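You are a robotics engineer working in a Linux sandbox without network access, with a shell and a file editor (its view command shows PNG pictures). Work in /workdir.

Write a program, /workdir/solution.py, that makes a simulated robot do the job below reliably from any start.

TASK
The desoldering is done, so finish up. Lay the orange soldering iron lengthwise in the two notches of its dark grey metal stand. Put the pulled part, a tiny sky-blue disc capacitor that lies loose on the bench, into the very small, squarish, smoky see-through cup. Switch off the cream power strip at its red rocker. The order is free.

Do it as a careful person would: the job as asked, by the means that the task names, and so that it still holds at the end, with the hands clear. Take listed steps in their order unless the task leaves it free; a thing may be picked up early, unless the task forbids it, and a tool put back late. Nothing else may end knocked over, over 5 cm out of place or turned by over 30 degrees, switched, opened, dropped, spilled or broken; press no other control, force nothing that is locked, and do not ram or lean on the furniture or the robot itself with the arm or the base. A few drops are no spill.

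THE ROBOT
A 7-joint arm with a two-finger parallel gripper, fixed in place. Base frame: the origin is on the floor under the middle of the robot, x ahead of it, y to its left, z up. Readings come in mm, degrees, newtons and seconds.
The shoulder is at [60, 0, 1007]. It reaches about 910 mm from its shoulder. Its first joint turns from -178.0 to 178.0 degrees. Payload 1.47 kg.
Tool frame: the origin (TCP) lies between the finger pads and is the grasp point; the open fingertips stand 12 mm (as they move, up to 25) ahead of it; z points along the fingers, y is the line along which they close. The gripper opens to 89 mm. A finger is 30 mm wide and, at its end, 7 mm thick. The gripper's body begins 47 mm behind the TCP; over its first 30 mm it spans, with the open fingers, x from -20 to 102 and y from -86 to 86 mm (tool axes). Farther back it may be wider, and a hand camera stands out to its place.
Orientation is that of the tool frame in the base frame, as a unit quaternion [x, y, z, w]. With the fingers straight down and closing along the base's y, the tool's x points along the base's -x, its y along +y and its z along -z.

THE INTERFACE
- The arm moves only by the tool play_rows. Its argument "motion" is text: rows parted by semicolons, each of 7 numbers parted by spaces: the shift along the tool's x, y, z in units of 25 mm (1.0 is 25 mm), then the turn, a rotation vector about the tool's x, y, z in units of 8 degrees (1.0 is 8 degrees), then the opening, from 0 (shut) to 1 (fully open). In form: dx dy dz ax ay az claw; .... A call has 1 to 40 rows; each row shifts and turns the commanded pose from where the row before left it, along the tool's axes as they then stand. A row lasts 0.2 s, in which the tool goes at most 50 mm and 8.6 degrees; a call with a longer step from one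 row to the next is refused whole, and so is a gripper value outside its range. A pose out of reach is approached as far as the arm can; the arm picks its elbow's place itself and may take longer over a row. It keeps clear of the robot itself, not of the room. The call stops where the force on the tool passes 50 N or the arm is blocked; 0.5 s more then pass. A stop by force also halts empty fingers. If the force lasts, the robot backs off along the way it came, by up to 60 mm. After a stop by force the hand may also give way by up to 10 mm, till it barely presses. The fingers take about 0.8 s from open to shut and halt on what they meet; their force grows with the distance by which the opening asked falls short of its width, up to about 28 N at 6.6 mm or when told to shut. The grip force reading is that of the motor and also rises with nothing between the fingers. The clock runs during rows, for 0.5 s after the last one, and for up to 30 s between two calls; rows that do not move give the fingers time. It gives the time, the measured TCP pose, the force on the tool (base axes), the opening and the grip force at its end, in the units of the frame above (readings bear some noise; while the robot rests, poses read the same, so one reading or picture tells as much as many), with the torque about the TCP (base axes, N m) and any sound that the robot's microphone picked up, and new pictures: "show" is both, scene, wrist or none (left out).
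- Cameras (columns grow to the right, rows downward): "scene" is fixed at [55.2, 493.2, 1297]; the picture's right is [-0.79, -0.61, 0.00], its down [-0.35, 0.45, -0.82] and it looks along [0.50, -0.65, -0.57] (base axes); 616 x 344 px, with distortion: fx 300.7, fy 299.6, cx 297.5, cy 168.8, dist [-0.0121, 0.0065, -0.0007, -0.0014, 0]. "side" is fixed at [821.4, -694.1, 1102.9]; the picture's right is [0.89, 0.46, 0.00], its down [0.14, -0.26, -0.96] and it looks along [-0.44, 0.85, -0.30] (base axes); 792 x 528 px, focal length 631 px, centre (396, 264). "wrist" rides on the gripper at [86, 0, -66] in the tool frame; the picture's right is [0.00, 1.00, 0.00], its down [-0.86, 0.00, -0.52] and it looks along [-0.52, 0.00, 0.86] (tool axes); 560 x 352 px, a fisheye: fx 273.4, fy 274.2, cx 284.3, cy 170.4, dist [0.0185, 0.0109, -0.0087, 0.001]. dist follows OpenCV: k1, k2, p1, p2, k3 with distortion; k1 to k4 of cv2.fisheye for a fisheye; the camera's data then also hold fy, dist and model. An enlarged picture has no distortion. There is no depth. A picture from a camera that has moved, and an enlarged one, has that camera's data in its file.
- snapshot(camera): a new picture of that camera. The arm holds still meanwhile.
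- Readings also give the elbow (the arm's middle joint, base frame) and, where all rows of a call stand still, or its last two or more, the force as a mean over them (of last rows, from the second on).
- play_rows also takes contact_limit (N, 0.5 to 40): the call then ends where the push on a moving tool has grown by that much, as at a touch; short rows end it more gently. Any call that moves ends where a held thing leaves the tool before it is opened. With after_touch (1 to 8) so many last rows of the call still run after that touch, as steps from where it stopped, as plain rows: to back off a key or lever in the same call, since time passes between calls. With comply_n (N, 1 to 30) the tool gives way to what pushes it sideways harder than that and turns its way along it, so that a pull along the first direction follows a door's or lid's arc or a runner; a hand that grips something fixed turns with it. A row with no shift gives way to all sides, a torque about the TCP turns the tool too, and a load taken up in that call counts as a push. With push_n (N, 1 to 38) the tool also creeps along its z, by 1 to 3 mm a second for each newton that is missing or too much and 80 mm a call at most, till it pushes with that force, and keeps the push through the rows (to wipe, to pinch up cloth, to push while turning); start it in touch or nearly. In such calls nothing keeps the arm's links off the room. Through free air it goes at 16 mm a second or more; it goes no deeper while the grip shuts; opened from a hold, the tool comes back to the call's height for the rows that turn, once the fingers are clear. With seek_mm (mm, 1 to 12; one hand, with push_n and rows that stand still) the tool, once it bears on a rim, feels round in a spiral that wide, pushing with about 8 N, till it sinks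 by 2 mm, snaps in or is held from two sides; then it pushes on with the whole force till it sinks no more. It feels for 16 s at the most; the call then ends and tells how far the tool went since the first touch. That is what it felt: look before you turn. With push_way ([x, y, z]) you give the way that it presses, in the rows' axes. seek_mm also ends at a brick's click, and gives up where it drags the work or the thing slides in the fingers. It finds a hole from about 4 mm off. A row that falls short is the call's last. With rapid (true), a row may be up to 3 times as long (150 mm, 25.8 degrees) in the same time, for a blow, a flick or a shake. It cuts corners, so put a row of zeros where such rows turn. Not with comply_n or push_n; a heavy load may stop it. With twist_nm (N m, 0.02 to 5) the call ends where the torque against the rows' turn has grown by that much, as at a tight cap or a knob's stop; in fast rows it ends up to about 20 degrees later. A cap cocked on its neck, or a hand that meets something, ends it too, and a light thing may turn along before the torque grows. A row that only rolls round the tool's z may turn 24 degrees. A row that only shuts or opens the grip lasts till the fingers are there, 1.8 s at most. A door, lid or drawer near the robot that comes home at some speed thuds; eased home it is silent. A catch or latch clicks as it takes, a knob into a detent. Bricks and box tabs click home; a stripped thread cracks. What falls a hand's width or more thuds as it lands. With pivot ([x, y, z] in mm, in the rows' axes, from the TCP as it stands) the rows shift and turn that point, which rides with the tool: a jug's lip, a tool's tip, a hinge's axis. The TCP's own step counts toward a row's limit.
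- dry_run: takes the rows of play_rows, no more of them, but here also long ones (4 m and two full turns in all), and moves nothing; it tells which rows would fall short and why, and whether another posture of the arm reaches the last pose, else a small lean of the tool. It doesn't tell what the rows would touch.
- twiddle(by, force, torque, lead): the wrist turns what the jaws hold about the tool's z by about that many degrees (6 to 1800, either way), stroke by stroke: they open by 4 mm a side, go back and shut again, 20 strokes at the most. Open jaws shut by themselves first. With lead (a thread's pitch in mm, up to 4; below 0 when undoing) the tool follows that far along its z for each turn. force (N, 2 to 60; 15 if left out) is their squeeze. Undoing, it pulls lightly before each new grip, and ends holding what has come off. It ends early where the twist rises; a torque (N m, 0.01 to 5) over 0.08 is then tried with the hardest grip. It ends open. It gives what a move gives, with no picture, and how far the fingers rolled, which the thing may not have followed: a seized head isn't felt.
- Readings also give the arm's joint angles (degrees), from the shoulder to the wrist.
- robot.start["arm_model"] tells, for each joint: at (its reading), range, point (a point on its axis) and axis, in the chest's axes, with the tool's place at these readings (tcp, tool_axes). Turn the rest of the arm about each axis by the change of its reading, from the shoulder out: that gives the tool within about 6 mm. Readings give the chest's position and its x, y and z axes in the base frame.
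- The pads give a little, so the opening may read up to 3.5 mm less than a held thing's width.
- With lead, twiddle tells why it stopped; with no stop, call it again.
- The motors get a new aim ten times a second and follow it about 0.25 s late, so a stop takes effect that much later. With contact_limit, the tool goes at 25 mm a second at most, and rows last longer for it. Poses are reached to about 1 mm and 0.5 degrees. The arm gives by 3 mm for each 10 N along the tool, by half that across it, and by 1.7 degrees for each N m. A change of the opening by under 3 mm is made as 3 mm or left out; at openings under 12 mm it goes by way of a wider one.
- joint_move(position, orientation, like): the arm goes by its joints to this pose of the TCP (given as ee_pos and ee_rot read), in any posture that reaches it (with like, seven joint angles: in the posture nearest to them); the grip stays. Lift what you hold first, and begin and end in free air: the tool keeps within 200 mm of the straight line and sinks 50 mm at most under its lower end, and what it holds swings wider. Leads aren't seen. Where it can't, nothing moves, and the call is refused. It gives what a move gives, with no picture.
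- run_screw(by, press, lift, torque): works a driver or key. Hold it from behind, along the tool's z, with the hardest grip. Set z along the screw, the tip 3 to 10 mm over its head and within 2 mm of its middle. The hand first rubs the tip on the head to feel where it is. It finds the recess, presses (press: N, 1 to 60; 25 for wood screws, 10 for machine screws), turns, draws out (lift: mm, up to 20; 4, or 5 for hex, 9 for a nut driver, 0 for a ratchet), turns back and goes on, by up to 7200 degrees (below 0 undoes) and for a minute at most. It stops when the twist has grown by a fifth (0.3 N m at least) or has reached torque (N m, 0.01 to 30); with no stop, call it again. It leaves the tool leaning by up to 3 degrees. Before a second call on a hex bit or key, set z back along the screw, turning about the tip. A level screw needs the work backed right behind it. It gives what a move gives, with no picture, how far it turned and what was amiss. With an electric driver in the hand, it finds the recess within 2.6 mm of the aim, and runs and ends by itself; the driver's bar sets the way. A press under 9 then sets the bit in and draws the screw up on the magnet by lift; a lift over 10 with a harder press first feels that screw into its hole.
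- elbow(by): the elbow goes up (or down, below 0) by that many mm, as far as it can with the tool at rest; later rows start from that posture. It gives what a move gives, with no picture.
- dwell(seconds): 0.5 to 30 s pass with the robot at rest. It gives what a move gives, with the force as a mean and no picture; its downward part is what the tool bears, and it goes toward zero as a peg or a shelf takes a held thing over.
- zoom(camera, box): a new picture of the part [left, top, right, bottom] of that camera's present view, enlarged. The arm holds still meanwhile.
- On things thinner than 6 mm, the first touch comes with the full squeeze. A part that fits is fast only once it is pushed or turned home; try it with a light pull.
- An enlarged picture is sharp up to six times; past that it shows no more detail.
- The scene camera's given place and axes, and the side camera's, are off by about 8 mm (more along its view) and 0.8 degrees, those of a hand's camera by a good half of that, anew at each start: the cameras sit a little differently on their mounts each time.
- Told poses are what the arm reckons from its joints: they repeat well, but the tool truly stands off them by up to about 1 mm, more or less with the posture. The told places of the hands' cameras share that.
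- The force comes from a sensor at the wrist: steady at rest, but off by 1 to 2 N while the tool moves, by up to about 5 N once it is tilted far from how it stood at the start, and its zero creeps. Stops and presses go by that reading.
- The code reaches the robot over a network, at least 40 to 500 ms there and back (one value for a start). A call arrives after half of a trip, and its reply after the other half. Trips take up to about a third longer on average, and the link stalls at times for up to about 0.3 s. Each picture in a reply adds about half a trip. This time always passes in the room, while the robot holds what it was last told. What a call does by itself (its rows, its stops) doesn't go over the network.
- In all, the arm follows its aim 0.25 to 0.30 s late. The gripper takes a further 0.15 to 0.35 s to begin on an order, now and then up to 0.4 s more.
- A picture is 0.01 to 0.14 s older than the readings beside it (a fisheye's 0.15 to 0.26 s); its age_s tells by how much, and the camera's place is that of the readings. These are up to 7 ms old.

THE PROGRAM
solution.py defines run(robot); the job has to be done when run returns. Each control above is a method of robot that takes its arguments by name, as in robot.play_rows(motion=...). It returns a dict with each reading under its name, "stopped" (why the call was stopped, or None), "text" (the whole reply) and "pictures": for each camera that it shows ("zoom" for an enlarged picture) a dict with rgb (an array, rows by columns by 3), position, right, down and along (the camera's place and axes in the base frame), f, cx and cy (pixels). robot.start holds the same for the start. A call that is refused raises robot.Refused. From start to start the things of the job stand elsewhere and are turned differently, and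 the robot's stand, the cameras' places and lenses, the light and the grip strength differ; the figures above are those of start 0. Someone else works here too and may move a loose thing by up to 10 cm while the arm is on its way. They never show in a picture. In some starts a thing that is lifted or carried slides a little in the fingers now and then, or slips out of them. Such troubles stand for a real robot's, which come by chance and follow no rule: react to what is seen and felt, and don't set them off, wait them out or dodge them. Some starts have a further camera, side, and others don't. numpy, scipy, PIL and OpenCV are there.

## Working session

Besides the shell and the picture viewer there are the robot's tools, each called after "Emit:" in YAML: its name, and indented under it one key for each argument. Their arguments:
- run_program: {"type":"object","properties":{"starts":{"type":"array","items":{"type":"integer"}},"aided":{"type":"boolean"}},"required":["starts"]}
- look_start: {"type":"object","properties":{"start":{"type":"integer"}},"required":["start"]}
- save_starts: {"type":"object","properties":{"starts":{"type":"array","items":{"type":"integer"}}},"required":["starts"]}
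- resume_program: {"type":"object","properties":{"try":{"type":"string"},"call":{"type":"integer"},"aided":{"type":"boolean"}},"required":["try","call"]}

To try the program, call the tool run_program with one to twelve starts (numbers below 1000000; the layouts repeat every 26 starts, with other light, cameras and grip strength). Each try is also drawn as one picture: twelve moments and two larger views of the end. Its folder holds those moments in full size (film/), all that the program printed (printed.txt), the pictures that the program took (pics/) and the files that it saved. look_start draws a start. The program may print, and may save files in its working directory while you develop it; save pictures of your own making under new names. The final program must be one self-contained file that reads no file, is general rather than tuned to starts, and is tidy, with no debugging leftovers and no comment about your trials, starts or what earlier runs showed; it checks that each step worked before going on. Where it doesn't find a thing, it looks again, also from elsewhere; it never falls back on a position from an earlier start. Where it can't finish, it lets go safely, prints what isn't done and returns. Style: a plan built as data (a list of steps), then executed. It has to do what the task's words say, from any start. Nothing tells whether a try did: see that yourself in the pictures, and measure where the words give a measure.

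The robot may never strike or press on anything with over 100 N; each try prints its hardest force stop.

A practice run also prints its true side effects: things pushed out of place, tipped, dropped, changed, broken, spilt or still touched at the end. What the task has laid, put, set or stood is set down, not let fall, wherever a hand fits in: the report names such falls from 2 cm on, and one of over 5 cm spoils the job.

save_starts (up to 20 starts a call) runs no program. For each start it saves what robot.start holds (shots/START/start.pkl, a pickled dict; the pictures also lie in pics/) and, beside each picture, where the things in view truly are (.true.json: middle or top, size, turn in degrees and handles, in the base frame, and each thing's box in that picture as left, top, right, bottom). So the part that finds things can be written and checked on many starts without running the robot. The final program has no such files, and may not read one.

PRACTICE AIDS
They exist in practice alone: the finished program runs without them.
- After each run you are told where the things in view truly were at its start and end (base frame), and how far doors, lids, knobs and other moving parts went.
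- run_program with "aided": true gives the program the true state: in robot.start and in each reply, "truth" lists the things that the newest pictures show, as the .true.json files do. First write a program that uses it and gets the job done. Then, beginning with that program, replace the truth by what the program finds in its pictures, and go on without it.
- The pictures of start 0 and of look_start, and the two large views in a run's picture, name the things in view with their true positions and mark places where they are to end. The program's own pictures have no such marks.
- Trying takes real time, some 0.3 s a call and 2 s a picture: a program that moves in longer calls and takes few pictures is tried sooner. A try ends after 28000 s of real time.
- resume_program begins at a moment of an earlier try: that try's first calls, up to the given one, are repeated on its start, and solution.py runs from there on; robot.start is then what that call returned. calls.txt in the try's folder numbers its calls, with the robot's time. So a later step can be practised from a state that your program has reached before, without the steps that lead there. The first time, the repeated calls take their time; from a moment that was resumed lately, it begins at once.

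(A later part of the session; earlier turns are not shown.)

```bash
cd /workdir && cat src/30_shapes.py src/31_things.py
```

```text
# ----------------------------------------------------- fitting known shapes

@dataclass
class Sighting:
    """Where a thing is: its origin, and the bearing and rise of its x axis."""
    pos: np.ndarray
    yaw: float = 0.0
    rise: float = 0.0
    score: float = 0.0

    @property
    def rot(self):
        return Rotation.from_euler("yz", [-self.rise, self.yaw], degrees=True)

    def point(self, own):
        return self.pos + self.rot.apply(own)

    def own(self, point):
        return self.rot.inv().apply(point - self.pos)


def likeliest(sightings):
    return sorted(sightings, key=lambda sighting: -sighting.score)


class Shape:
    """A thing's edges, given as lines through corners and cut into short pieces."""

    def __init__(self, spacing, *lines):
        starts, ends = [], []
        for line in map(np.array, lines):
            for a, b in zip(line, line[1:]):
                if not np.allclose(a, b):
                    cuts = np.linspace(a, b, 1 + max(1, round(np.linalg.norm(b - a) / spacing)))
                    starts.extend(cuts[:-1])
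                    ends.extend(cuts[1:])
        self.points = (np.array(starts) + ends) / 2
        self.ways = normed(np.array(ends) - starts)
        self.reach = np.linalg.norm(self.points[:, :2], axis=1).max()


def ring(radius, x=0.0, z=0.0):
    return [[x, 0, z] + radius * unit(angle) for angle in range(0, 361, 15)]


def outline(length, width, corner=0.0, x=0.0, z=0.0):
    """The corners of a level rectangle with rounded corners."""
    line = []
    for quarter, signs in enumerate([(1, 1), (-1, 1), (-1, -1), (1, -1)]):
        centre = [x + signs[0] * (length / 2 - corner), signs[1] * (width / 2 - corner), z]
        line += [centre + corner * unit(90 * quarter + angle) for angle in (0, 30, 60, 90)]
    return line + line[:1]


def edge_field(rgb, sigma, faint):
    """The edges' direction as a doubled angle, fading out for those fainter than faint."""
    smooth = blurred(np.sqrt(rgb + 8), sigma)
    gx, gy = (cv2.Sobel(smooth, cv2.CV_32F, *order) * sigma / 8 for order in ((1, 0), (0, 1)))
    xx, xy, yy = (np.sum(a * b, -1) for a, b in ((gx, gx), (gx, gy), (gy, gy)))
    strength = np.sqrt(xx + yy) + 1e-6
    return np.dstack([yy - xx, -2 * xy]) / (strength * (strength + faint))[..., None]


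def doubled(ways):
    x, y = normed(ways[:, :2] + 1e-9).T
    return np.column_stack([x * x - y * y, 2 * x * y])


def sweep(shape, picture, places, yaws, faint, count=1):
    """The places and turns on a grid at which a flat shape matches a picture best."""
    cell = places[0, 1, 0] - places[0, 0, 0]
    edges = edge_field(picture.chart(places), 1.0, faint) * picture.shows_freely(places)[..., None]
    half = int(shape.reach / cell) + 2
    scores = []
    for yaw in yaws:
        turn = Rotation.from_euler("z", yaw, degrees=True)
        columns, rows = np.round(turn.apply(shape.points)[:, :2] / cell).astype(int).T + half
        kernel = np.zeros((2 * half + 1, 2 * half + 1, 2), np.float32)
        np.add.at(kernel, (rows, columns), doubled(turn.apply(shape.ways)) / len(rows))
        scores.append(sum(cv2.filter2D(edges[..., k], -1, kernel[..., k], borderType=cv2.BORDER_CONSTANT)
                          for k in (0, 1)))
    best, turns = np.max(scores, 0), np.argmax(scores, 0)
    found = []
    for _ in range(count):
        peak = np.unravel_index(best.argmax(), best.shape)
        found.append(Sighting(places[peak], float(yaws[turns[peak]]), score=float(best[peak])))
        cv2.circle(best, (int(peak[1]), int(peak[0])), half // 2, -1.0, -1)
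    return found


def support(shape, sighting, picture, edges):
    """How well a picture's edges follow a shape at this place, from -1 to 1."""
    points = sighting.point(shape.points)
    pixels = picture.project(points)
    ways = picture.project(points + sighting.rot.apply(shape.ways)) - pixels
    return float(np.mean(np.sum(sampled(edges, pixels) * doubled(ways), 1) * picture.shows(points)))


def fit(shape, picture, guess, blurs, faint):
    """Slide and turn a shape onto its edges in a picture, from coarse blurs to fine."""
    def moved(change):
        return Sighting(guess.pos + at_height(change, 0), guess.yaw + np.degrees(change[2] / shape.reach))

    for blur in blurs:
        edges = edge_field(picture.rgb, max(0.8, blur / picture.grain(guess.pos)), faint)
        simplex = np.vstack([np.zeros(3), np.eye(3) * blur * 1.5])
        result = minimize(lambda change: -support(shape, moved(change), picture, edges), simplex[0],
                          method="Nelder-Mead", options=dict(initial_simplex=simplex, xatol=blur / 15, fatol=1e-3))
        guess = replace(moved(result.x), score=-float(result.fun))
    return guess


def meeting_point(pictures, points):
    """The place nearest to the rays from each picture's camera through its point."""
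    rays = [normed(point - picture.eye) for picture, point in zip(pictures, points)]
    across = [np.eye(3) - np.outer(ray, ray) for ray in rays]
    return np.linalg.solve(sum(across), sum(a @ picture.eye for a, picture in zip(across, pictures)))


def triangulated(pictures, sightings, back, front):
    """A thing's true place and slope from how two points on its axis appear in the pictures."""
    a, b = (meeting_point(pictures, [s.point([x, 0, 0]) for s in sightings]) for x in (back, front))
    way = normed(b - a)
    return Sighting((a + b - way * (back + front)) / 2, bearing(way), float(np.degrees(np.arcsin(way[2]))))


def patches(mask, picture, z, smallest):
    """The patches of a mask that cover at least so many mm² at the level z, each as
    the pixels of its hull and the middle, length and width of the box round it."""
    for contour in cv2.findContours(mask.astype(np.uint8), cv2.RETR_EXTERNAL, cv2.CHAIN_APPROX_SIMPLE)[0]:
        hull = cv2.convexHull(contour)[:, 0]
        middle, sides, angle = cv2.minAreaRect(picture.on_level(hull, z)[:, :2].astype(np.float32))
        box = Sighting(at_height(middle, z), angle + 90 * (sides[1] > sides[0]))
        width, length = np.sort(sides) + picture.grain(box.pos)
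        if length * width >= smallest and cv2.contourArea(hull) > 0:
            yield hull, box, length, width


def colours(picture, sighting, points):
    """The picture's colours at points given in a thing's own frame."""
    return sampled(picture.rgb, picture.project(sighting.point(points)))


def redness(rgb):
    return (rgb[..., 0] - rgb[..., 1:].max(-1)) / (rgb[..., 0] + rgb[..., 1] + 20)


def blueness(rgb):
    return (rgb[..., 2] - rgb[..., 0]) / (rgb[..., 2] + rgb[..., 0] + 10)


def is_orange(rgb):
    return redness(rgb) > 0.25


@dataclass(frozen=True)
class Thing:
    """How to find a thing: spot(picture, bench) gives likely places in a wide picture,
    measure(workplace, guess) takes a closer look and gives the thing's place or None."""
    name: str
    spot: Callable
    measure: Callable


# ----------------------------------------------------------- the capacitor
# Its origin is the middle of its disc; x points along its leads.

DISC_MIDDLE, CAPACITOR_MIDDLE = 2.0, 3.5
LEADS = Shape(0.5, *([(5.5, y, -0.8), (10.5, y, -0.8)] for y in (-3.1, -2.3, 2.3, 3.1)))


def blue_discs(picture, z, blue=0.33):
    """Blue spots of the disc's size; their score tells how round they are."""
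    smooth = blurred(picture.rgb, 0.8)
    mask = (blueness(smooth) > blue) & (smooth[..., 2] > 1.05 * smooth[..., 1])
    for hull, box, length, width in patches(mask, picture, z, 15):
        slack = 2 * picture.grain(box.pos)
        if 7 - slack < length < 12 + slack:
            moments = cv2.moments(hull)
            middle = np.array([moments["m10"], moments["m01"]]) / moments["m00"]
            yield Sighting(picture.on_level(middle, z), box.yaw, score=width / length)


def disc_near(picture, point, within):
    discs = [(apart(disc.pos, point), disc) for disc in blue_discs(picture, point[2])]
    return cheapest([(within, None)] + discs)


def spot_capacitor(picture, bench):
    """Small blue discs, best where they are round and lie by themselves."""
    for blue in (0.33, 0.2):
        for disc in blue_discs(picture, bench + DISC_MIDDLE, blue):
            own, around = colours(picture, disc, ring(2.5)), colours(picture, disc, ring(14) + ring(20))
            busy = np.percentile(np.abs(np.log((around + 10) / (np.median(around, 0) + 10))).max(1), 80)
            crowded = min(busy, 0.6) + np.mean(blueness(around) > 0.3)
            yield replace(disc, score=0.3 * disc.score + np.mean(blueness(own)) - crowded)


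def measure_capacitor(place, guess):
    pictures = place.look_from_two_sides(guess.pos, 230, 35, azimuth(guess.pos) + 90)
    discs = [disc_near(picture, guess.pos, 25) for picture in pictures]
    if None in discs:
        return None
    pos = meeting_point(pictures, [disc.pos for disc in discs])
    fields = [edge_field(picture.rgb, max(0.8, 0.25 / picture.grain(pos)), 0.1) for picture in pictures]
    capacitor = likeliest(
        Sighting(pos, yaw, score=np.mean([support(LEADS, Sighting(pos, yaw), *view) for view in zip(pictures, fields)]))
        for yaw in range(0, 360, 3))[0]
    if max(disc.score for disc in discs) < 0.72:
        return Sighting(pos, discs[0].yaw)
    return capacitor if capacitor.score > 0.15 else None


# ----------------------------------------------------------------- the cup
# Its origin lies on the bench under its middle.

CUP_HEIGHT, CUP_RADIUS = 20.0, 20.0
CUP_RIM = Shape(1.5, outline(32.5, 32.5, corner=7, z=CUP_HEIGHT))
CUP_TINT = np.log([0.73, 0.70, 0.61])


def spot_cup(picture, bench):
    """Rounded squares of the cup's size, best where the ground shows through dimmed."""
    places = picture.footprint(bench + CUP_HEIGHT, 1.5)
    for found in sweep(CUP_RIM, picture, places, np.arange(0, 90, 10), 0.08, count=8):
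        cup = replace(found, pos=at_height(found.pos, bench))
        inside = np.median(colours(picture, cup, ring(7, z=10) + ring(11, z=15)), 0)
        around = np.median(colours(picture, cup, ring(30)), 0)
        off_tint = np.linalg.norm(np.log((inside + 5) / (around + 5)) - CUP_TINT)
        yield replace(cup, score=found.score - 0.4 * min(off_tint, 0.5))


def fit_cup(picture, guess):
    return fit(CUP_RIM, picture, guess, (1.5, 0.8, 0.45), 0.05)


def measure_cup(place, guess):
    cup = fit_cup(place.look(guess.pos, 240, 40), guess)
    return cup if cup.score > 0.75 else None


# -------------------------------------------------------------- the rocker
# Its origin is the middle of its face; x points from the O to the I. The
# strip is off when the face rises along x, that is when the O is down.

ROCKER_HEIGHT = 35.0
ROCKER_FACE = Shape(0.7, ring(3.55, x=-5), ring(2.05, x=-5), outline(7, 1.55, x=5.8),
                    outline(25.3, 14.4, corner=2, z=-1.5))


def spot_rocker(picture, bench):
    """Red patches of the rocker's size, best where cream lies all round them."""
    z = bench + ROCKER_HEIGHT
    gap = int(8 / picture.grain(at_height(picture.eye, z))) | 1
    red = (redness(blurred(picture.rgb, 0.8)) > 0.2).astype(np.uint8)
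    mask = cv2.morphologyEx(red, cv2.MORPH_CLOSE, cv2.getStructuringElement(cv2.MORPH_ELLIPSE, (gap, gap)))
    for _, box, length, width in patches(mask, picture, z, 70):
        around = colours(picture, box, ring(19))
        cream = (around[:, 1] > 60) & (np.abs(redness(around)) < 0.15) & (around[:, 0] > around[:, 2])
        if length < 45:
            yield replace(box, score=cream.mean() - abs(length - 25) / 40 - abs(width - 15) / 40)


def read_rocker(picture, guess):
    found = sweep(ROCKER_FACE, picture, grid(guess.pos, 30, 0.35), np.arange(0, 360, 5), 0.5)[0]
    return fit(ROCKER_FACE, picture, found, (0.6, 0.3), 0.5)


def measure_rocker(place, guess):
    above = read_rocker(place.look(guess.pos, 220, 40), guess)
    if above.score < 0.35:
        return None
    pictures = place.look_from_two_sides(above.pos, 220, 40, above.yaw + 90)
    faces = [read_rocker(picture, above) for picture in pictures]
    if any(face.score < 0.25 or abs(wrap(face.yaw - above.yaw)) > 20 for face in faces):
        return None
    return triangulated(pictures, faces, -6, 6)


# --------------------------------------------------------------- the stand
# Its origin lies on the bench under its middle; x points to the narrow notch.

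def notched_plate(x, floor, floor_width, horns):
    side = [(x, 28, 6), (x, 28, horns), (x, 25, horns), (x, floor_width / 2, floor)]
    return side + [(x, -y, z) for _, y, z in side[::-1]]


NOTCHES = [(-80, 33, 22, 58), (72, 43, 8, 67)]
STAND_BASE = Shape(4, outline(200, 70, z=6))
STAND_PLATES = Shape(3, *(notched_plate(x + face, *notch) for face in (-1.5, 1.5) for x, *notch in NOTCHES))
IRON_IN_STAND = np.array([-12.0, 0.0, 48.0])


def spot_stand(picture, bench):
    """Rectangles of the size of the stand's base, best where they are plain inside."""
    places = picture.footprint(bench + 6, 3.0)
    for found in sweep(STAND_BASE, picture, places, np.arange(0, 180, 3), 0.1, count=3):
        inside = colours(picture, found, list(product(range(-45, 46, 9), range(-26, 27, 13), [0])))
        plain = inside[~is_orange(inside)]
        busy = np.std(np.log(plain + 10), 0).max() if len(plain) > 10 else 1.0
        yield Sighting(at_height(found.pos, bench), found.yaw, score=found.score - 0.5 * max(0, busy - 0.25))


def read_stand(picture, guess):
    """Fit the base, and tell its two ends apart by the notched plates."""
    base = fit(STAND_BASE, picture, guess, (3, 1.2, 0.6), 0.1)
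    edges = edge_field(picture.rgb, 1.0, 0.1)
    ways = [replace(base, yaw=base.yaw + turn) for turn in (0, 180)]
    plates = [support(STAND_PLATES, way, picture, edges) for way in ways]
    if base.score > 0.55 and max(plates) > max(0.2, min(plates) + 0.12):
        return ways[np.argmax(plates)]
    return None


def measure_stand(place, guess):
    return read_stand(place.look(guess.pos, 340, 150), guess)


# ---------------------------------------------------------------- the iron
# Its origin lies on its axis, halfway along its whole length; x points to the tip.

IRON_AXIS, IRON_RISE = 15.5, 2.5
HANDLE_BACK, HANDLE_FRONT = -104.5, 55.5
HANDLE_PROFILE = [(-104, 14), (-10, 14.5), (15, 12), (33, 17), (42, 13), (52, 20)]
HANDLE = Shape(2, *([(x, side * y, 0) for x, y in HANDLE_PROFILE] for side in (-1, 1)),
               [(-106, -12, 0), (-106, 12, 0)], [(58, -18, 0), (58, 18, 0)])


def spot_iron(picture, bench):
    """The orange shape that is most like the iron's handle."""
    orange = picture.repainted(np.dstack([is_orange(picture.rgb) * np.float32(200)] * 3))
    found = sweep(HANDLE, orange, picture.footprint(bench + IRON_AXIS, 3.0), np.arange(0, 360, 5), 2.0)
    return [iron for iron in found if iron.score > 0.15]


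def orange_places(picture, z):
    return picture.on_level(np.argwhere(is_orange(picture.rgb))[:, ::-1], z)


def read_iron(picture, guess):
    """Centre a guess on the orange pixels round it, with the wide flange ahead."""
    places = orange_places(picture, guess.pos[2])
    length, centre = HANDLE_FRONT - HANDLE_BACK, (HANDLE_FRONT + HANDLE_BACK) / 2
    handle = Sighting(guess.pos + centre * unit(guess.yaw), guess.yaw)
    for _ in range(4):
        own = handle.own(places).reshape(-1, 3)
        x, y, _ = own[(np.abs(own[:, 0]) < 0.65 * length) & (np.abs(own[:, 1]) < 26)].T
        if len(x) * picture.grain(handle.pos) ** 2 < 2000:
            return None
        slope, offset = np.polyfit(x, y, 1)
        ends = np.percentile(x, [0.3, 99.7])
        handle = Sighting(handle.point([ends.mean(), offset, 0]), handle.yaw + np.degrees(slope))
    if not 0.8 < np.ptp(ends) / length < 1.35:
        return None
    back, front = (np.std(y[np.abs(x - end) < 9]) for end in ends)
    yaw = handle.yaw + 180 * (back > front)
    return Sighting(handle.pos - centre * unit(yaw), yaw)


def measure_iron(place, guess):
    pictures = place.look_from_two_sides(guess.point([-24, 0, 0]), 320, 130, guess.yaw + 90)
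    for _ in range(2):
        seen = [read_iron(picture, guess) for picture in pictures]
        if None in seen or abs(wrap(seen[0].yaw - seen[1].yaw)) > 30:
            return None
        guess = triangulated(pictures, seen, -80, 30)
    return guess


CAPACITOR = Thing("the capacitor", spot_capacitor, measure_capacitor)
CUP = Thing("the cup", spot_cup, measure_cup)
ROCKER = Thing("the strip's rocker", spot_rocker, measure_rocker)
STAND = Thing("the iron's stand", spot_stand, measure_stand)
IRON = Thing("the iron", spot_iron, measure_iron)
```

```bash
cd /workdir && cat src/40_place.py src/50_steps.py
```

```text
# ----------------------------------------------------------- the workplace

# Rounds of pictures from high up: how far from the shoulder, and at which azimuths.
SURVEYS = [(440, (-20, 15, 50, 85)), (330, (100, 65, 30, -5, -40)), (600, (-50, -22, 6, 34, 62, 90))]
SURVEY_HEIGHT = SHOULDER[2] + 200

# Heights of the tool over the bench: to look from, and to travel at.
LOOK_HEIGHT, TRAVEL_HEIGHT = 115.0, 170.0


class Workplace:
    """The arm, its camera, and what has been seen of the bench so far."""

    def __init__(self, robot):
        self.robot = robot
        self.arm = Arm(robot)
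        self.mount = np.zeros(6)
        self.calibrated = False
        self.bench = None
        self.survey = []
        self.known = {}
        self.held = None
        self.grasp = None
        self.carry = None
        self.blocked = 0
        self.times_laid = 0

    def go(self, pose):
        """Bring the hand to a pose well above the bench."""
        arm = self.arm
        roll = roll_between(arm.aim, pose, arm.reply["joint angles"][6])
        if apart(arm.aim.pos, pose.pos) < 170 and abs(roll) < 70:
            arm.rise(min(pose.pos[2], self.bench + LOOK_HEIGHT))
            arm.glide(pose)
        else:
            arm.travel(pose, self.bench + TRAVEL_HEIGHT)

    def zoom(self, point, reach):
        """An enlarged picture of what lies within reach of a point."""
        lens, pose = self.robot.start["pictures"]["wrist"], self.arm.pose
        local = (pose.rot * CAMERA_AXES).inv().apply(point - pose.point(CAMERA_IN_TOOL))
        off_axis = np.arctan2(np.hypot(*local[:2]), local[2])
        size = np.array(lens["rgb"].shape[1::-1])
        half = np.clip(lens["f"] * np.arctan2(reach, np.linalg.norm(local)), 45, size.min() / 2)
        middle = [lens["cx"], lens["cy"]] + lens["f"] * off_axis * normed(local[:2] + 1e-9)
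        middle = np.clip(middle, half, size - half)
        box = [int(value) for value in (*(middle - half), *(middle + half))]
        return Picture(self.robot.zoom(camera="wrist", box=box)["pictures"]["zoom"], self.mount)

    def look(self, point, distance, reach, **view):
        self.go(viewpoint(point, distance, lowest=self.bench + LOOK_HEIGHT, **view))
        return self.zoom(point, reach)

    def look_from_two_sides(self, point, distance, reach, across):
        return [self.look(point, distance, reach, slant=side * 17 * unit(across)) for side in (-1, 1)]

    def look_round(self, radius, azimuths):
        """Take a round of wide pictures, which from now on are the survey."""
        self.survey = []
        for angle in azimuths:
            below = at_height(SHOULDER + radius * unit(angle), SURVEY_HEIGHT - 300)
            pose = viewpoint(below, 300)
            self.arm.travel(pose, min(pose.pos[2], SHOULDER[2] - 50))
            self.survey.append(self.zoom(below, 300))

    def guesses(self, thing):
        """Where to look for a thing: where it was last, then where surveys old and new suggest."""
        if thing in self.known:
            yield self.known[thing]
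        for survey in SURVEYS if thing in self.known else [None] + SURVEYS[1:]:
            if survey:
                self.look_round(*survey)
            pictures = [Picture(picture.data, self.mount) for picture in self.survey]
            tried = []
            for guess in likeliest(s for picture in pictures for s in thing.spot(picture, self.bench)):
                if len(tried) < 3 and apart(guess.pos, SHOULDER) < REACH:
                    if all(apart(guess.pos, other) > 60 for other in tried):
                        tried.append(guess.pos)
                        yield guess

    def locate(self, thing):
        """Find a thing afresh and measure its place."""
        for guess in self.guesses(thing):
            picture = self.look(guess.pos, 350, 270)
            for seen in likeliest(thing.spot(picture, self.bench))[:1]:
                found = apart(seen.pos, SHOULDER) < REACH and thing.measure(self, seen)
                if found:
                    self.known[thing] = found
                    return found
        raise Setback(f"{thing.name} was not found")

    def take(self, thing, narrowest, widest):
        """Shut the fingers on a thing."""
        self.arm.grip(0)
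        self.held, self.grasp = thing, self.arm.aim
        require(narrowest < self.arm.width < widest, f"the fingers did not shut on {thing.name}")

    def holding(self):
        return self.held is not None and self.arm.width > (15 if self.held is IRON else 2.5)

    def release(self):
        """Open the fingers a little at a time, and draw the hand out upward."""
        width = self.arm.width
        for wider in (3, 6, 9, 12, 22) if self.held is IRON else (13,):
            self.arm.grip(width + wider)
        self.known[self.held] = Sighting(at_height(self.arm.pose.pos, self.bench))
        self.held = None
        self.withdraw()

    def withdraw(self):
        self.arm.rise(self.arm.aim.pos[2] + 30, 10)
        self.arm.rise(self.bench + LOOK_HEIGHT + 20)
        self.arm.grip(FULL_OPENING)

    def let_go_safely(self):
        """After a setback: put back what is still held, and get the hand clear."""
        arm = self.arm
        arm.grip(arm.claw * FULL_OPENING)
        if self.holding():
            if apart(arm.aim.pos, self.grasp.pos) > 5:
                arm.rise(self.bench + TRAVEL_HEIGHT - 30, 12)
                arm.move(self.grasp.lifted_to(arm.aim.pos[2]), 14, 3)
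            arm.move(arm.aim.lifted_to(self.bench + FINGERTIP), 3, contact_limit=3)
        if self.held:
            self.release()
        elif self.bench is not None:
            self.withdraw()


# -------------------------------------------------- steps: getting to know

# Views of the capacitor that pin down the camera's mount.
CALIBRATION_VIEWS = [dict(distance=240, turn=0), dict(distance=240, turn=120, aside=130),
                     dict(distance=240, turn=150), dict(distance=450, turn=90),
                     dict(distance=450, turn=-90), dict(distance=240, turn=-150),
                     dict(distance=240, turn=-120, aside=-130)]
CALIBRATION_SLANTS = [(28, 90), (28, -90)]


def bench_is_known(place):
    return place.bench is not None


def survey_bench(place):
    place.look_round(*SURVEYS[0])
    place.bench = bench_level(place.survey)


def camera_is_calibrated(place):
    return place.calibrated


def find_capacitor(place):
    place.locate(CAPACITOR)


def calibrate_on_capacitor(place):
    capacitor = place.known[CAPACITOR]
    views = CALIBRATION_VIEWS + [dict(distance=230, slant=slant * unit(azimuth(capacitor.pos) + side), turn=side)
                                 for slant, side in CALIBRATION_SLANTS]
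    pictures, pixels = [], []
    for view in views:
        picture = place.look(capacitor.pos, reach=35, **view)
        disc = disc_near(picture, capacitor.pos, 25)
        if disc:
            pictures.append(picture)
            pixels.append(picture.project(disc.pos))
    require(len(pictures) >= len(views) - 2, "the capacitor was lost from view")
    mount, pos, misses = calibrate(pictures, pixels, capacitor.pos)
    require(misses.max() < 3, "the views of the capacitor disagree")
    place.mount, place.bench, place.calibrated = mount, pos[2] - DISC_MIDDLE, True
    place.known[CAPACITOR] = replace(capacitor, pos=pos)


# ---------------------------------------------------- steps: the capacitor

CAPACITOR_OPENING = 29.0


def finger_overlap(pose, opening, points, margin):
    """How deep the deepest of some points, widened by margin, stands in the fingers' way."""
    x, y, _ = np.abs(Pose(pose.pos, pose.heading).rot.inv().apply(np.array(points) - pose.pos)).T
    depth = np.minimum(FINGER_HALF_WIDTH - x, opening / 2 + FINGER_THICKNESS - y) + margin
    return max(0.0, depth.max())


def capacitor_is_in_cup(place):
    cup = place.locate(CUP)
    return disc_near(place.zoom(cup.pos, 40), cup.pos + 5 * UP, 13.5) is not None


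def reach_over_capacitor(place):
    """Hover with the fingers across the leads and clear of the cup, and look once more."""
    capacitor, cup = place.known[CAPACITOR], place.known[CUP]
    options = []
    for facing, twist, shift in product((0, 180), (0, -25, 25, -50, 50), (0, -9, 9)):
        pose = pose_with([shift, 0, FINGERTIP - DISC_MIDDLE], capacitor.pos, capacitor.yaw + facing + twist)
        crowding = finger_overlap(pose, CAPACITOR_OPENING, [cup.pos], CUP_RADIUS + 2)
        awkward = strain(pose) + abs(posture(pose)[0][6]) / 200
        options.append((20 * crowding + 10 * awkward + abs(twist) + 3 * abs(shift), pose))
    place.grasp = cheapest(options)
    place.go(place.grasp.shifted(100 * UP))
    place.arm.claw = CAPACITOR_OPENING / FULL_OPENING
    place.arm.glide(place.grasp.shifted(55 * UP))
    require(disc_near(place.zoom(capacitor.pos, 35), capacitor.pos, 4), "the capacitor is not where it was")


def pick_up_capacitor(place):
    """Feel for the bench with the fingertips, and pinch the disc just above it."""
    arm, grasp = place.arm, place.grasp
    arm.glide(grasp.shifted(26 * UP), 15)
    require(arm.move(grasp.shifted(7 * UP), 4, contact_limit=4), "something is in the fingers' way")
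    arm.move(grasp.shifted(-7 * UP), 0.8, contact_limit=2.5)
    require(arm.pose.pos[2] < grasp.pos[2] + 4, "something is in the fingers' way")
    arm.glide(arm.aim.shifted(0.6 * UP))
    place.take(CAPACITOR, 2.5, 13)
    arm.glide(arm.aim.shifted(70 * UP), 15)
    require(place.holding(), "the capacitor slipped out")


def carry_capacitor_to_cup(place):
    """Bring the middle of the held capacitor over the cup, and see that the cup is still there."""
    arm = place.arm
    capacitor = place.known[CAPACITOR]
    leads = place.grasp.rot.inv().apply(unit(capacitor.yaw)) * CAPACITOR_MIDDLE
    for _ in range(3):
        cup = place.known[CUP]
        poses = [Pose(cup.pos + 100 * UP, arm.aim.heading + turn) for turn in range(-180, 180, 10)]
        hover = cheapest([(10 * strain(pose) + abs(wrap(pose.heading - arm.aim.heading)), pose) for pose in poses])
        arm.glide(hover, 25)
        seen = fit_cup(place.zoom(cup.pos + CUP_HEIGHT * UP, 40), cup)
        if (seen.score > 0.6 and apart(seen.pos, cup.pos) < 4) or apart(place.locate(CUP).pos, cup.pos) < 3:
            break
    else:
        raise Setback("the cup does not stay in its place")
    arm.glide(hover, 25)
    fingertips = arm.pose.point([0, 0, FINGERTIP - 1])
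    disc = disc_near(place.zoom(fingertips, 25), fingertips, FINGER_HALF_WIDTH + 3)
    require(place.holding(), "the capacitor slipped out")
    off_centre = at_height((disc.pos if disc else fingertips) - fingertips + hover.rot.apply(leads), 0)
    arm.glide(hover.lifted_to(place.bench + CUP_HEIGHT + FINGERTIP + 12).shifted(-off_centre), 12)


def let_capacitor_into_cup(place):
    """The fingers do not fit into the cup, so they open just over its rim."""
    arm = place.arm
    arm.move(arm.aim.lifted_to(place.bench + CUP_HEIGHT + FINGERTIP + 2), 2, contact_limit=2.5)
    require(place.holding(), "the capacitor slipped out")
    place.release()


# ------------------------------------------------------- steps: the switch

PRESS_POINT, PRESS_LEAN, PRESS_FORCE = np.array([-10.5, 0.0, 0.0]), 20.0, 43.0


def strip_is_off(place):
    return place.locate(ROCKER).rise > 0


def touch_rocker(place):
    """Set an edge of the shut fingertips on the rocker's O end."""
    arm, rocker = place.arm, place.known[ROCKER]
    poses = [pose_with([side * FINGER_HALF_WIDTH, 0, FINGERTIP], rocker.point(PRESS_POINT),
                       rocker.yaw + 90 - 90 * side, PRESS_LEAN * unit(rocker.yaw)) for side in (-1, 1)]
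    touch = cheapest([(strain(poses[0]), poses[0]), (strain(poses[1]) + 5, poses[1])])
    place.go(touch.shifted(80 * UP))
    arm.grip(0)
    arm.glide(touch.shifted(30 * UP), 20)
    arm.settle(touch.shifted(30 * UP))
    require(arm.move(arm.aim.shifted(-20 * UP), 4, contact_limit=5), "something lies over the rocker")
    require(not arm.move(arm.aim.shifted(-20 * UP), 1, contact_limit=3), "the fingers missed the rocker")


def press_rocker(place):
    """Push until it clicks, steering against the fingertip's creep toward the pivot."""
    arm, inward = place.arm, unit(place.known[ROCKER].yaw)
    start = arm.pose.pos
    for _ in range(12):
        if "click" in arm.reply["text"] or np.linalg.norm(arm.force) > PRESS_FORCE or arm.pose.pos[2] < start[2] - 9:
            break
        creep = (arm.pose.pos - start) @ inward
        arm.move(arm.aim.shifted(-3.5 * UP - inward * (1.2 + np.clip(creep, -1.2, 2))), 2)
    place.withdraw()


# --------------------------------------------------------- steps: the iron

IRON_OPENING = 55.0
GRIP_PLACES = (-20.0, -40.0, -4.0)
GRIP_DEPTH = 13.5
CARRY_HEIGHT, CARRY_ARCH = 115.0, 110.0
CORD_END = -150.0
CORD_FROM_ROCKER = np.array([40.0, 80.0, 0.0])


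@dataclass
class Carry:
    """A way to bring the iron to its stand. facing is 1 when the camera is over
    the cord's end of the iron and -1 when it is over the flange."""
    grasp: Pose
    facing: int
    lean: float
    path: list


def iron_is_in_stand(place):
    """True when the iron lies along the stand in both notches; a first lay has to be well centred."""
    stand, iron = place.locate(STAND), place.locate(IRON)
    along = stand.own(iron.pos)[0] - IRON_IN_STAND[0]
    at_notches = np.array([stand.own(iron.point([x - IRON_IN_STAND[0] - along, 0, 0])) for x, *_ in NOTCHES])
    off = np.abs(at_notches - IRON_IN_STAND)[:, 1:].max(0)
    return (abs(wrap(iron.yaw - stand.yaw)) < 10 and off[0] < 6 and off[1] < 7
            and abs(along) < (5.5 if place.times_laid < 3 else 16))


def over_stand(stand, iron_ahead, facing, lean, z):
    """The pose that holds the iron, whose origin lies iron_ahead of the fingers, over its seat."""
    pos = stand.point(IRON_IN_STAND - [iron_ahead, 0, 0])
    return Pose(at_height(pos, z), stand.yaw + 90 - 90 * facing, lean * unit(stand.yaw))


def arched_path(start, end, roll, cord_end, anchor, pull, rows):
    """Poses that take the cord's end up, in toward where the cord comes from, and
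    over, while the hand turns by roll. That keeps the slack from sweeping the bench."""
    a, b = (at_height(Pose(pose.pos, pose.heading).point(cord_end) - anchor, 0) for pose in (start, end))
    near, far = np.linalg.norm(a), np.linalg.norm(b)
    size = min(1.0, abs(roll) / 140)
    path = []
    for time in np.arange(1, rows + 1) / rows:
        share, arch = np.clip((time - 0.2 * size) / (1 - 0.4 * size), 0, 1), size * min(1, 4 * time, 4 * (1 - time))
        radius = near + (far - near) * share
        radius += (pull * min(near, far) - radius) * arch
        point = anchor + radius * unit(bearing(a) + wrap(bearing(b) - bearing(a)) * share)
        z = start.pos[2] + (end.pos[2] - start.pos[2]) * share + arch * CARRY_ARCH
        pose = pose_with(cord_end, at_height(point, z), start.heading + roll * share)
        path.append(replace(pose, lean=start.lean + (end.lean - start.lean) * share))
    return path


def winding(angles):
    """How far from zero a run of angles gets, counted on past half a turn."""
    return float(np.abs(np.unwrap(angles, period=360)).max())


def plan_carry(place):
    """Choose the grasp and the way to the stand that are easiest on the arm and the cord."""
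    iron, stand = place.known[IRON], place.known[STAND]
    rocker = place.known.get(ROCKER)
    anchor = rocker.point(CORD_FROM_ROCKER) if rocker else iron.point([2 * CORD_END, 0, 0])
    plates = stand.point(STAND_PLATES.points)
    grip = cheapest([(finger_overlap(Pose(iron.point([x, 0, 0]), iron.yaw), IRON_OPENING, plates, 3)
                      + (rank - place.blocked) % len(GRIP_PLACES), x) for rank, x in enumerate(GRIP_PLACES)])
    pitch = np.clip(iron.rise - IRON_RISE, -20, 20) if abs(iron.rise - IRON_RISE) > 4 else 0.0
    height = max(place.bench + CARRY_HEIGHT, iron.pos[2] + GRIP_DEPTH + 55)
    beside = 85 * unit(stand.yaw + 90) * np.sign(stand.own(anchor)[1])
    short = wrap(stand.yaw - iron.yaw)
    options = []
    for facing, outward, roll, pull in product((1, -1), (0, 8, 16), (short, short - 360 * np.sign(short)),
                                               (0.65, 0.8, 1.0)):
        lean = outward * unit(azimuth(iron.pos))
        grasp = pose_with([0, 0, GRIP_DEPTH], iron.point([grip, 0, 0]), iron.yaw + 90 - 90 * facing,
                          lean + pitch * unit(iron.yaw))
        lean_along = lean @ unit(iron.yaw)
        end = over_stand(stand, -grip, facing, lean_along, place.bench + CARRY_HEIGHT + 25)
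        cord_end = np.array([-facing * (CORD_END - grip), 0, 0])
        route = (grasp.lifted_to(height), end.shifted(beside), roll, cord_end, anchor, pull)
        poses = [grasp] + arched_path(*route, 24) + [end]
        cords = [pose.point(cord_end) - anchor for pose in poses]
        kink = winding([wrap(pose.heading + 90 - 90 * facing - bearing(cord)) for pose, cord in zip(poses, cords)])
        last_joint = winding([posture(pose)[0][6] for pose in poses])
        cost = (100 * pull + max(np.hypot(*cord[:2]) for cord in cords) + 300 * (kink > 180) + 5 * outward
                + 0.3 * last_joint + 1000 * (last_joint > 180) + 10 * max(strain(pose, 180) for pose in poses))
        length = sum(np.linalg.norm(a.pos - b.pos) for a, b in zip(poses[1:-2], poses[2:-1]))
        options.append((cost, (grasp, facing, lean_along, route, int(max(length / 11, abs(roll) / 1.85)) + 2)))
    grasp, facing, lean_along, route, rows = cheapest(options)
    place.carry = Carry(grasp, facing, lean_along, arched_path(*route, rows))


def reach_over_iron(place):
    iron, grasp = place.known[IRON], place.carry.grasp
    place.arm.travel(grasp.shifted(115 * UP), place.bench + TRAVEL_HEIGHT)
    seen = read_iron(place.zoom(iron.pos, 300), iron)
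    require(seen and np.all(np.abs(iron.own(seen.pos)[:2]) < [15, 5]), "the iron is not where it was")


def pick_up_iron(place):
    arm, carry = place.arm, place.carry
    arm.claw = (IRON_OPENING if place.blocked < 2 else IRON_OPENING - 12) / FULL_OPENING
    arm.glide(carry.grasp.shifted(65 * UP), 12)
    arm.move(carry.grasp, 5, contact_limit=8)
    if arm.pose.pos[2] > carry.grasp.pos[2] + 8:
        place.blocked += 1
        raise Setback("something is in the fingers' way")
    place.take(IRON, 20, 37)
    arm.glide(carry.grasp.lifted_to(carry.path[0].pos[2]), 12)
    require(place.holding(), "the iron slipped out")


def carry_iron_to_stand(place):
    """Stop beside the stand, and see where it is now."""
    arm = place.arm
    require(arm.follow(place.carry.path), arm.stopped or "the arm fell short of a pose")
    picture = place.zoom(place.known[STAND].pos, 300)
    guesses = [place.known[STAND]] + likeliest(spot_stand(picture, place.bench))
    stand = next(filter(None, (read_stand(picture, guess) for guess in guesses)), None)
    require(stand and abs(wrap(stand.yaw - guesses[0].yaw)) < 45, "the stand is not where it was")
    if apart(stand.pos, guesses[0].pos) > 4 or abs(wrap(stand.yaw - guesses[0].yaw)) > 2:
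        place.known[STAND] = stand


def iron_ahead(place):
    """How far the held iron's origin lies ahead of the fingers, from the handle's end under the camera."""
    pose, facing = place.arm.pose, place.carry.facing
    picture = place.zoom(pose.point([40, 0, GRIP_DEPTH]), 300)
    rays = pose.rot.inv().apply(picture.rays(np.argwhere(is_orange(picture.rgb))[:, ::-1])).reshape(-1, 3)
    eye = pose.rot.inv().apply(picture.eye - pose.pos)
    x, y, _ = (eye + rays * (GRIP_DEPTH - eye[2]) / rays[:, 2:]).T
    x = x[(np.abs(y) < 16) & (x > 0)]
    require(place.holding() and len(x) > 2000, "the iron slipped out")
    end = np.percentile(x, 99.9)
    return -end - HANDLE_BACK if facing > 0 else end - HANDLE_FRONT


def lower_iron_into_notches(place):
    arm, carry, stand = place.arm, place.carry, place.known[STAND]
    ahead = place.known[IRON].own(carry.grasp.point([0, 0, GRIP_DEPTH]))[0] * -1
    arm.glide(over_stand(stand, ahead, carry.facing, carry.lean, place.bench + CARRY_HEIGHT), 10, 3)
    ahead = iron_ahead(place)
    require(-15 < ahead < 52, "the iron sits badly in the fingers")
    seated = place.bench + IRON_IN_STAND[2] + GRIP_DEPTH
    above = over_stand(stand, ahead, carry.facing, carry.lean, seated + 34)
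    arm.glide(above, 8, 3)
    arm.settle(above)
    for _ in range(4):
        before = arm.pose.pos[2]
        touched = not arm.move(arm.aim.lifted_to(seated - 14), 1.5, contact_limit=3)
        require(place.holding(), "the iron slipped out")
        require(touched, "the iron did not meet the notches")
        if arm.pose.pos[2] < seated + 5 or arm.pose.pos[2] > before - 2:
            return
    raise Setback("the iron did not come to rest")


def let_go_of_iron(place):
    place.release()
    place.times_laid += 1
```

```bash
cd /workdir && cat src/60_plan.py dev/harness.py dev/build.sh dev/sum.sh
```

```text
# ---------------------------------------------------------------- the plan

@dataclass
class Task:
    """A goal, the check that it is reached, and the steps that lead to it."""
    goal: str
    reached: Callable
    steps: list
    attempts: int


SURVEY = Task("survey the bench", bench_is_known, [survey_bench], 2)
CALIBRATE = Task("calibrate the hand camera", camera_is_calibrated, [find_capacitor, calibrate_on_capacitor], 3)
STOW_CAPACITOR = Task("put the capacitor into the cup", capacitor_is_in_cup,
                      [find_capacitor, reach_over_capacitor, pick_up_capacitor,
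                       carry_capacitor_to_cup, let_capacitor_into_cup], 8)
SWITCH_OFF = Task("switch off the power strip", strip_is_off, [touch_rocker, press_rocker], 4)
REST_IRON = Task("lay the iron in its stand", iron_is_in_stand,
                 [plan_carry, reach_over_iron, pick_up_iron, carry_iron_to_stand,
                  lower_iron_into_notches, let_go_of_iron], 12)

# A task that is already reached is only checked, so the last three entries
# make sure that nothing was undone while the iron and its cord were moved.
PLAN = [SURVEY, CALIBRATE, STOW_CAPACITOR, SWITCH_OFF, REST_IRON, STOW_CAPACITOR, SWITCH_OFF, REST_IRON]


def carry_out(task, place):
    """Run a task's steps until its check passes; False if its attempts run out."""
    for attempts_left in range(task.attempts, -1, -1):
        try:
            if task.reached(place):
                return True
            for step in task.steps if attempts_left else []:
                step(place)
        except (Setback, place.robot.Refused) as setback:
            print(f"Setback while trying to {task.goal}: {setback}")
            place.let_go_safely()
    return False


def run(robot):
    place = Workplace(robot)
    failed = []
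    for task in PLAN:
        if task not in failed and (SURVEY in failed or not carry_out(task, place)):
            failed.append(task)
    for task in failed:
        print(f"Not done: {task.goal}.")
    if not failed:
        print("The capacitor is in the cup, the strip is off and the iron lies in its stand.")


# ===== development harness
import pickle,builtins,traceback,time as _time
_OUT=open('log.txt','w'); _LOG=[]; _T={}; _T0={}; _STEP=['']
np.set_printoptions(precision=1,suppress=True,linewidth=220)
def log(*a): builtins.print(*a,file=_OUT,flush=True)
def print(*a): log('PRINT',*a); builtins.print(str(a[0])[:150])
def _upd(r):
    for t in r.get('truth') or []:
        _T[t['name']]=t; _T0.setdefault(t['name'],t)
class _Spy:
    def __init__(s,r): s.r=r; s.start=r.start; s.Refused=r.Refused; s.last=r.start; s.n=0; _upd(r.start)
    def __getattr__(s,name):
        def call(**k):
            s.n+=1
            try: r=getattr(s.r,name)(**k)
            except s.r.Refused as e: log('  REFUSED',name,str(e)[:150]); raise
            _upd(r)
            if name=='zoom':
                c=dict(r['pictures']['zoom']); c.update(tag=_STEP[0],tcp=np.array(s.last['ee_pos']),quat=s.last['ee_rot'],truth=r.get('truth'),width=s.last['grip_width'],mount=_P[0].mount,bench=_P[0].bench)
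                c['png']=cv2.imencode('.png',c.pop('rgb'))[1]; _LOG.append(c); log('  pic',len(_LOG)-1)
            else:
                s.last=r
                extra=[l[:90] for l in r['text'].split('\n') if not l.startswith(('time_s','ee_','force:','torque','grip_w','grasp_f','joint','elbow','chest','mean f','truth'))]
                log(' ',s.n,name[:5],k.get('motion','').count(';')+1,r['time_s'],r['ee_pos'],'F',r['force'],'w',r['grip_width'],'J',np.round(r['joint angles']).astype(int).tolist(),extra or '')
            return r
        return call
_P=[None]
def _true(thing):
    t=_T.get({CAPACITOR:'sky blue disc capacitor',CUP:'small clear cup',ROCKER:'red strip switch',STAND:'soldering iron rest',IRON:'orange soldering iron'}[thing])
    if not t: return None
    c=np.array(t['centre'],float)
    if thing is CAPACITOR: return Sighting(c+3.5*unit(t['yaw']),t['yaw']+180)
    if thing is CUP: return Sighting(c-10*UP,t['yaw'])
    if thing is STAND: return Sighting(at_height(c,720),t['yaw']+90)
    if thing is IRON: return Sighting(c,t['yaw']+180)
    return Sighting(np.array(t['handles'][0],float),bearing(np.cross(t['axis'],UP)),-t['now'])
_locate=Workplace.locate
def _loc(s,thing):
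    n=len(_LOG); f=_locate(s,thing); t=_true(thing)
    log('LOCATED',thing.name,f.pos,'yaw %.1f rise %.1f score %.2f'%(f.yaw,f.rise,f.score),'pics',len(_LOG)-n,*(('ERR',t.own(f.pos),'%.1f'%wrap(f.yaw-t.yaw),t.rise) if t else ()))
    return f
Workplace.locate=_loc
_init=Workplace.__init__
def _ini(s,r): _init(s,r); _P[0]=s
Workplace.__init__=_ini
_cal=calibrate
def calibrate(*a):
    r=_cal(*a); log('CAL',r[0].round(2).tolist(),r[1],r[2]); return r
_ia=iron_ahead
def iron_ahead(place):
    a=_ia(place); t=_true(IRON); log('AHEAD %.1f'%a,-t.own(place.arm.pose.pos) if t else ''); return a
def _wrapf(f):
    def g(place):
        _STEP[0]=f.__name__; log('STEP',f.__name__); r=f(place)
        if r is not None: log('CHECK',f.__name__,r)
        if f.__name__=='plan_carry': c=place.carry; log('CARRY',c.facing,c.grasp,len(c.path),'roll %.0f'%(c.path[-1].heading-c.grasp.heading),'top %.0f'%max(p.pos[2] for p in c.path))
        return r
    return g
for _t in {id(t):t for t in PLAN}.values(): _t.reached=_wrapf(_t.reached); _t.steps=[_wrapf(f) for f in _t.steps]
_run=run
def run(robot):
    spy=_Spy(robot); t0=_time.process_time()
    try:
        _run(spy)
        if _T and 'red strip switch' in _T:
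            p=_P[0]; _STEP[0]='overview'; t=_true(ROCKER); p.look(t.point([60,80,0]),330,270); p.look(at_height((t.pos+_true(STAND).pos)/2,720),490,400)
    except Exception as e:
        log(traceback.format_exc()); builtins.print('EXC',repr(e))
    pickle.dump(_LOG,open('log.pkl','wb'))
    if _T:
        out=[]
        for n,t in _T.items():
            if n in ('sky blue disc capacitor','orange soldering iron') or 'cord' in n or 'centre' not in t: continue
            d=np.linalg.norm(np.array(t['centre'])-_T0[n]['centre']); r=abs(wrap(t.get('yaw',0)-_T0[n].get('yaw',0)))
            if d>5 or r>5: out.append((n.split()[-1],round(d),round(r)))
        S,I=_true(STAND),_true(IRON)
        log('SHIFTS',out,'cap',np.array(_T['sky blue disc capacitor']['centre'])-_T['small clear cup']['centre'],'iron',S.own(I.pos)-IRON_IN_STAND,wrap(I.yaw-S.yaw),'tilt',_T['orange soldering iron']['tilt'],'sw',_T['red strip switch']['now'],'pics',len(_LOG),'calls',spy.n,'t',spy.last['time_s'],'cpu %.0f'%(_time.process_time()-t0))
cd /workdir; cat src/*.py $1 > solution.py; python3 -c "import solution" && rm -f log.txt; wc -l solution.py
for d in "$@"; do echo "== $d"; grep -E "Setback|Not done|SHIFTS|Error|REFUSED" $d/log.txt | cut -c1-230; done
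```

Emit:
run_program:
  starts: [0]
  aided: true

```text
start 0: the program ran to its end; ended at 347 s after 175 calls; force stops 0; side effects: none; picture: runs/019_start0/film.png
truly, at the start (base frame, mm): orange soldering iron middle [625.0, 304.0, 736.0], turned -96.0 degrees; iron rest top [398.0, 84.0, 752.0], turned 6.0 degrees; sky blue disc capacitor middle [647.0, -67.0, 722.0], turned -96.0 degrees; small clear cup middle [485.0, -269.0, 730.0], turned -52.0 degrees; red strip switch middle [772.0, 90.0, 751.0], turned to 12.0 degrees (shut -12.0, open 12.0); steel parts dish middle [432.0, -501.0, 741.0], turned -96.0 degrees; blackened glass fuse middle [441.0, -512.0, 737.0], turned -66.0 degrees
truly, at the end (base frame, mm): orange soldering iron middle [398.0, 84.0, 768.0], turned -84.0 degrees; iron rest top [398.0, 84.0, 752.0], turned 6.0 degrees; sky blue disc capacitor middle [491.0, -267.0, 726.0], turned -59.0 degrees; small clear cup middle [485.0, -269.0, 730.0], turned -52.0 degrees; red strip switch middle [771.0, 90.0, 751.0], turned to -12.0 degrees (shut -12.0, open 12.0); black remote control middle [678.0, 152.0, 729.0], turned -14.0 degrees; soldering iron rest middle [397.0, 96.0, 753.0], turned 6.0 degrees; soldering iron cord middle [727.0, 4.0, 734.0]; black iron plug middle [782.0, 131.0, 743.0], turned -96.0 degrees
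truly, parts that move: red strip switch turns from -12 (shut) to 12 (open) degrees: 12 at the start, -12 to 12 on the way, -12 at the end; solder sucker plunger slides from 0 (shut) to 36 (open) mm: -0 at the start, -0 to -0 on the way, -0 at the end; multimeter dial turns from 0 (shut) to 180 (open) degrees: 0 at the start, 0 to 0 on the way, 0 at the end; solder sucker release button slides from 0 (shut) to 3 (open) mm: -0 at the start, -0 to -0 on the way, -0 at the end
The capacitor is in the cup, the strip is off and the iron lies in its stand.
```

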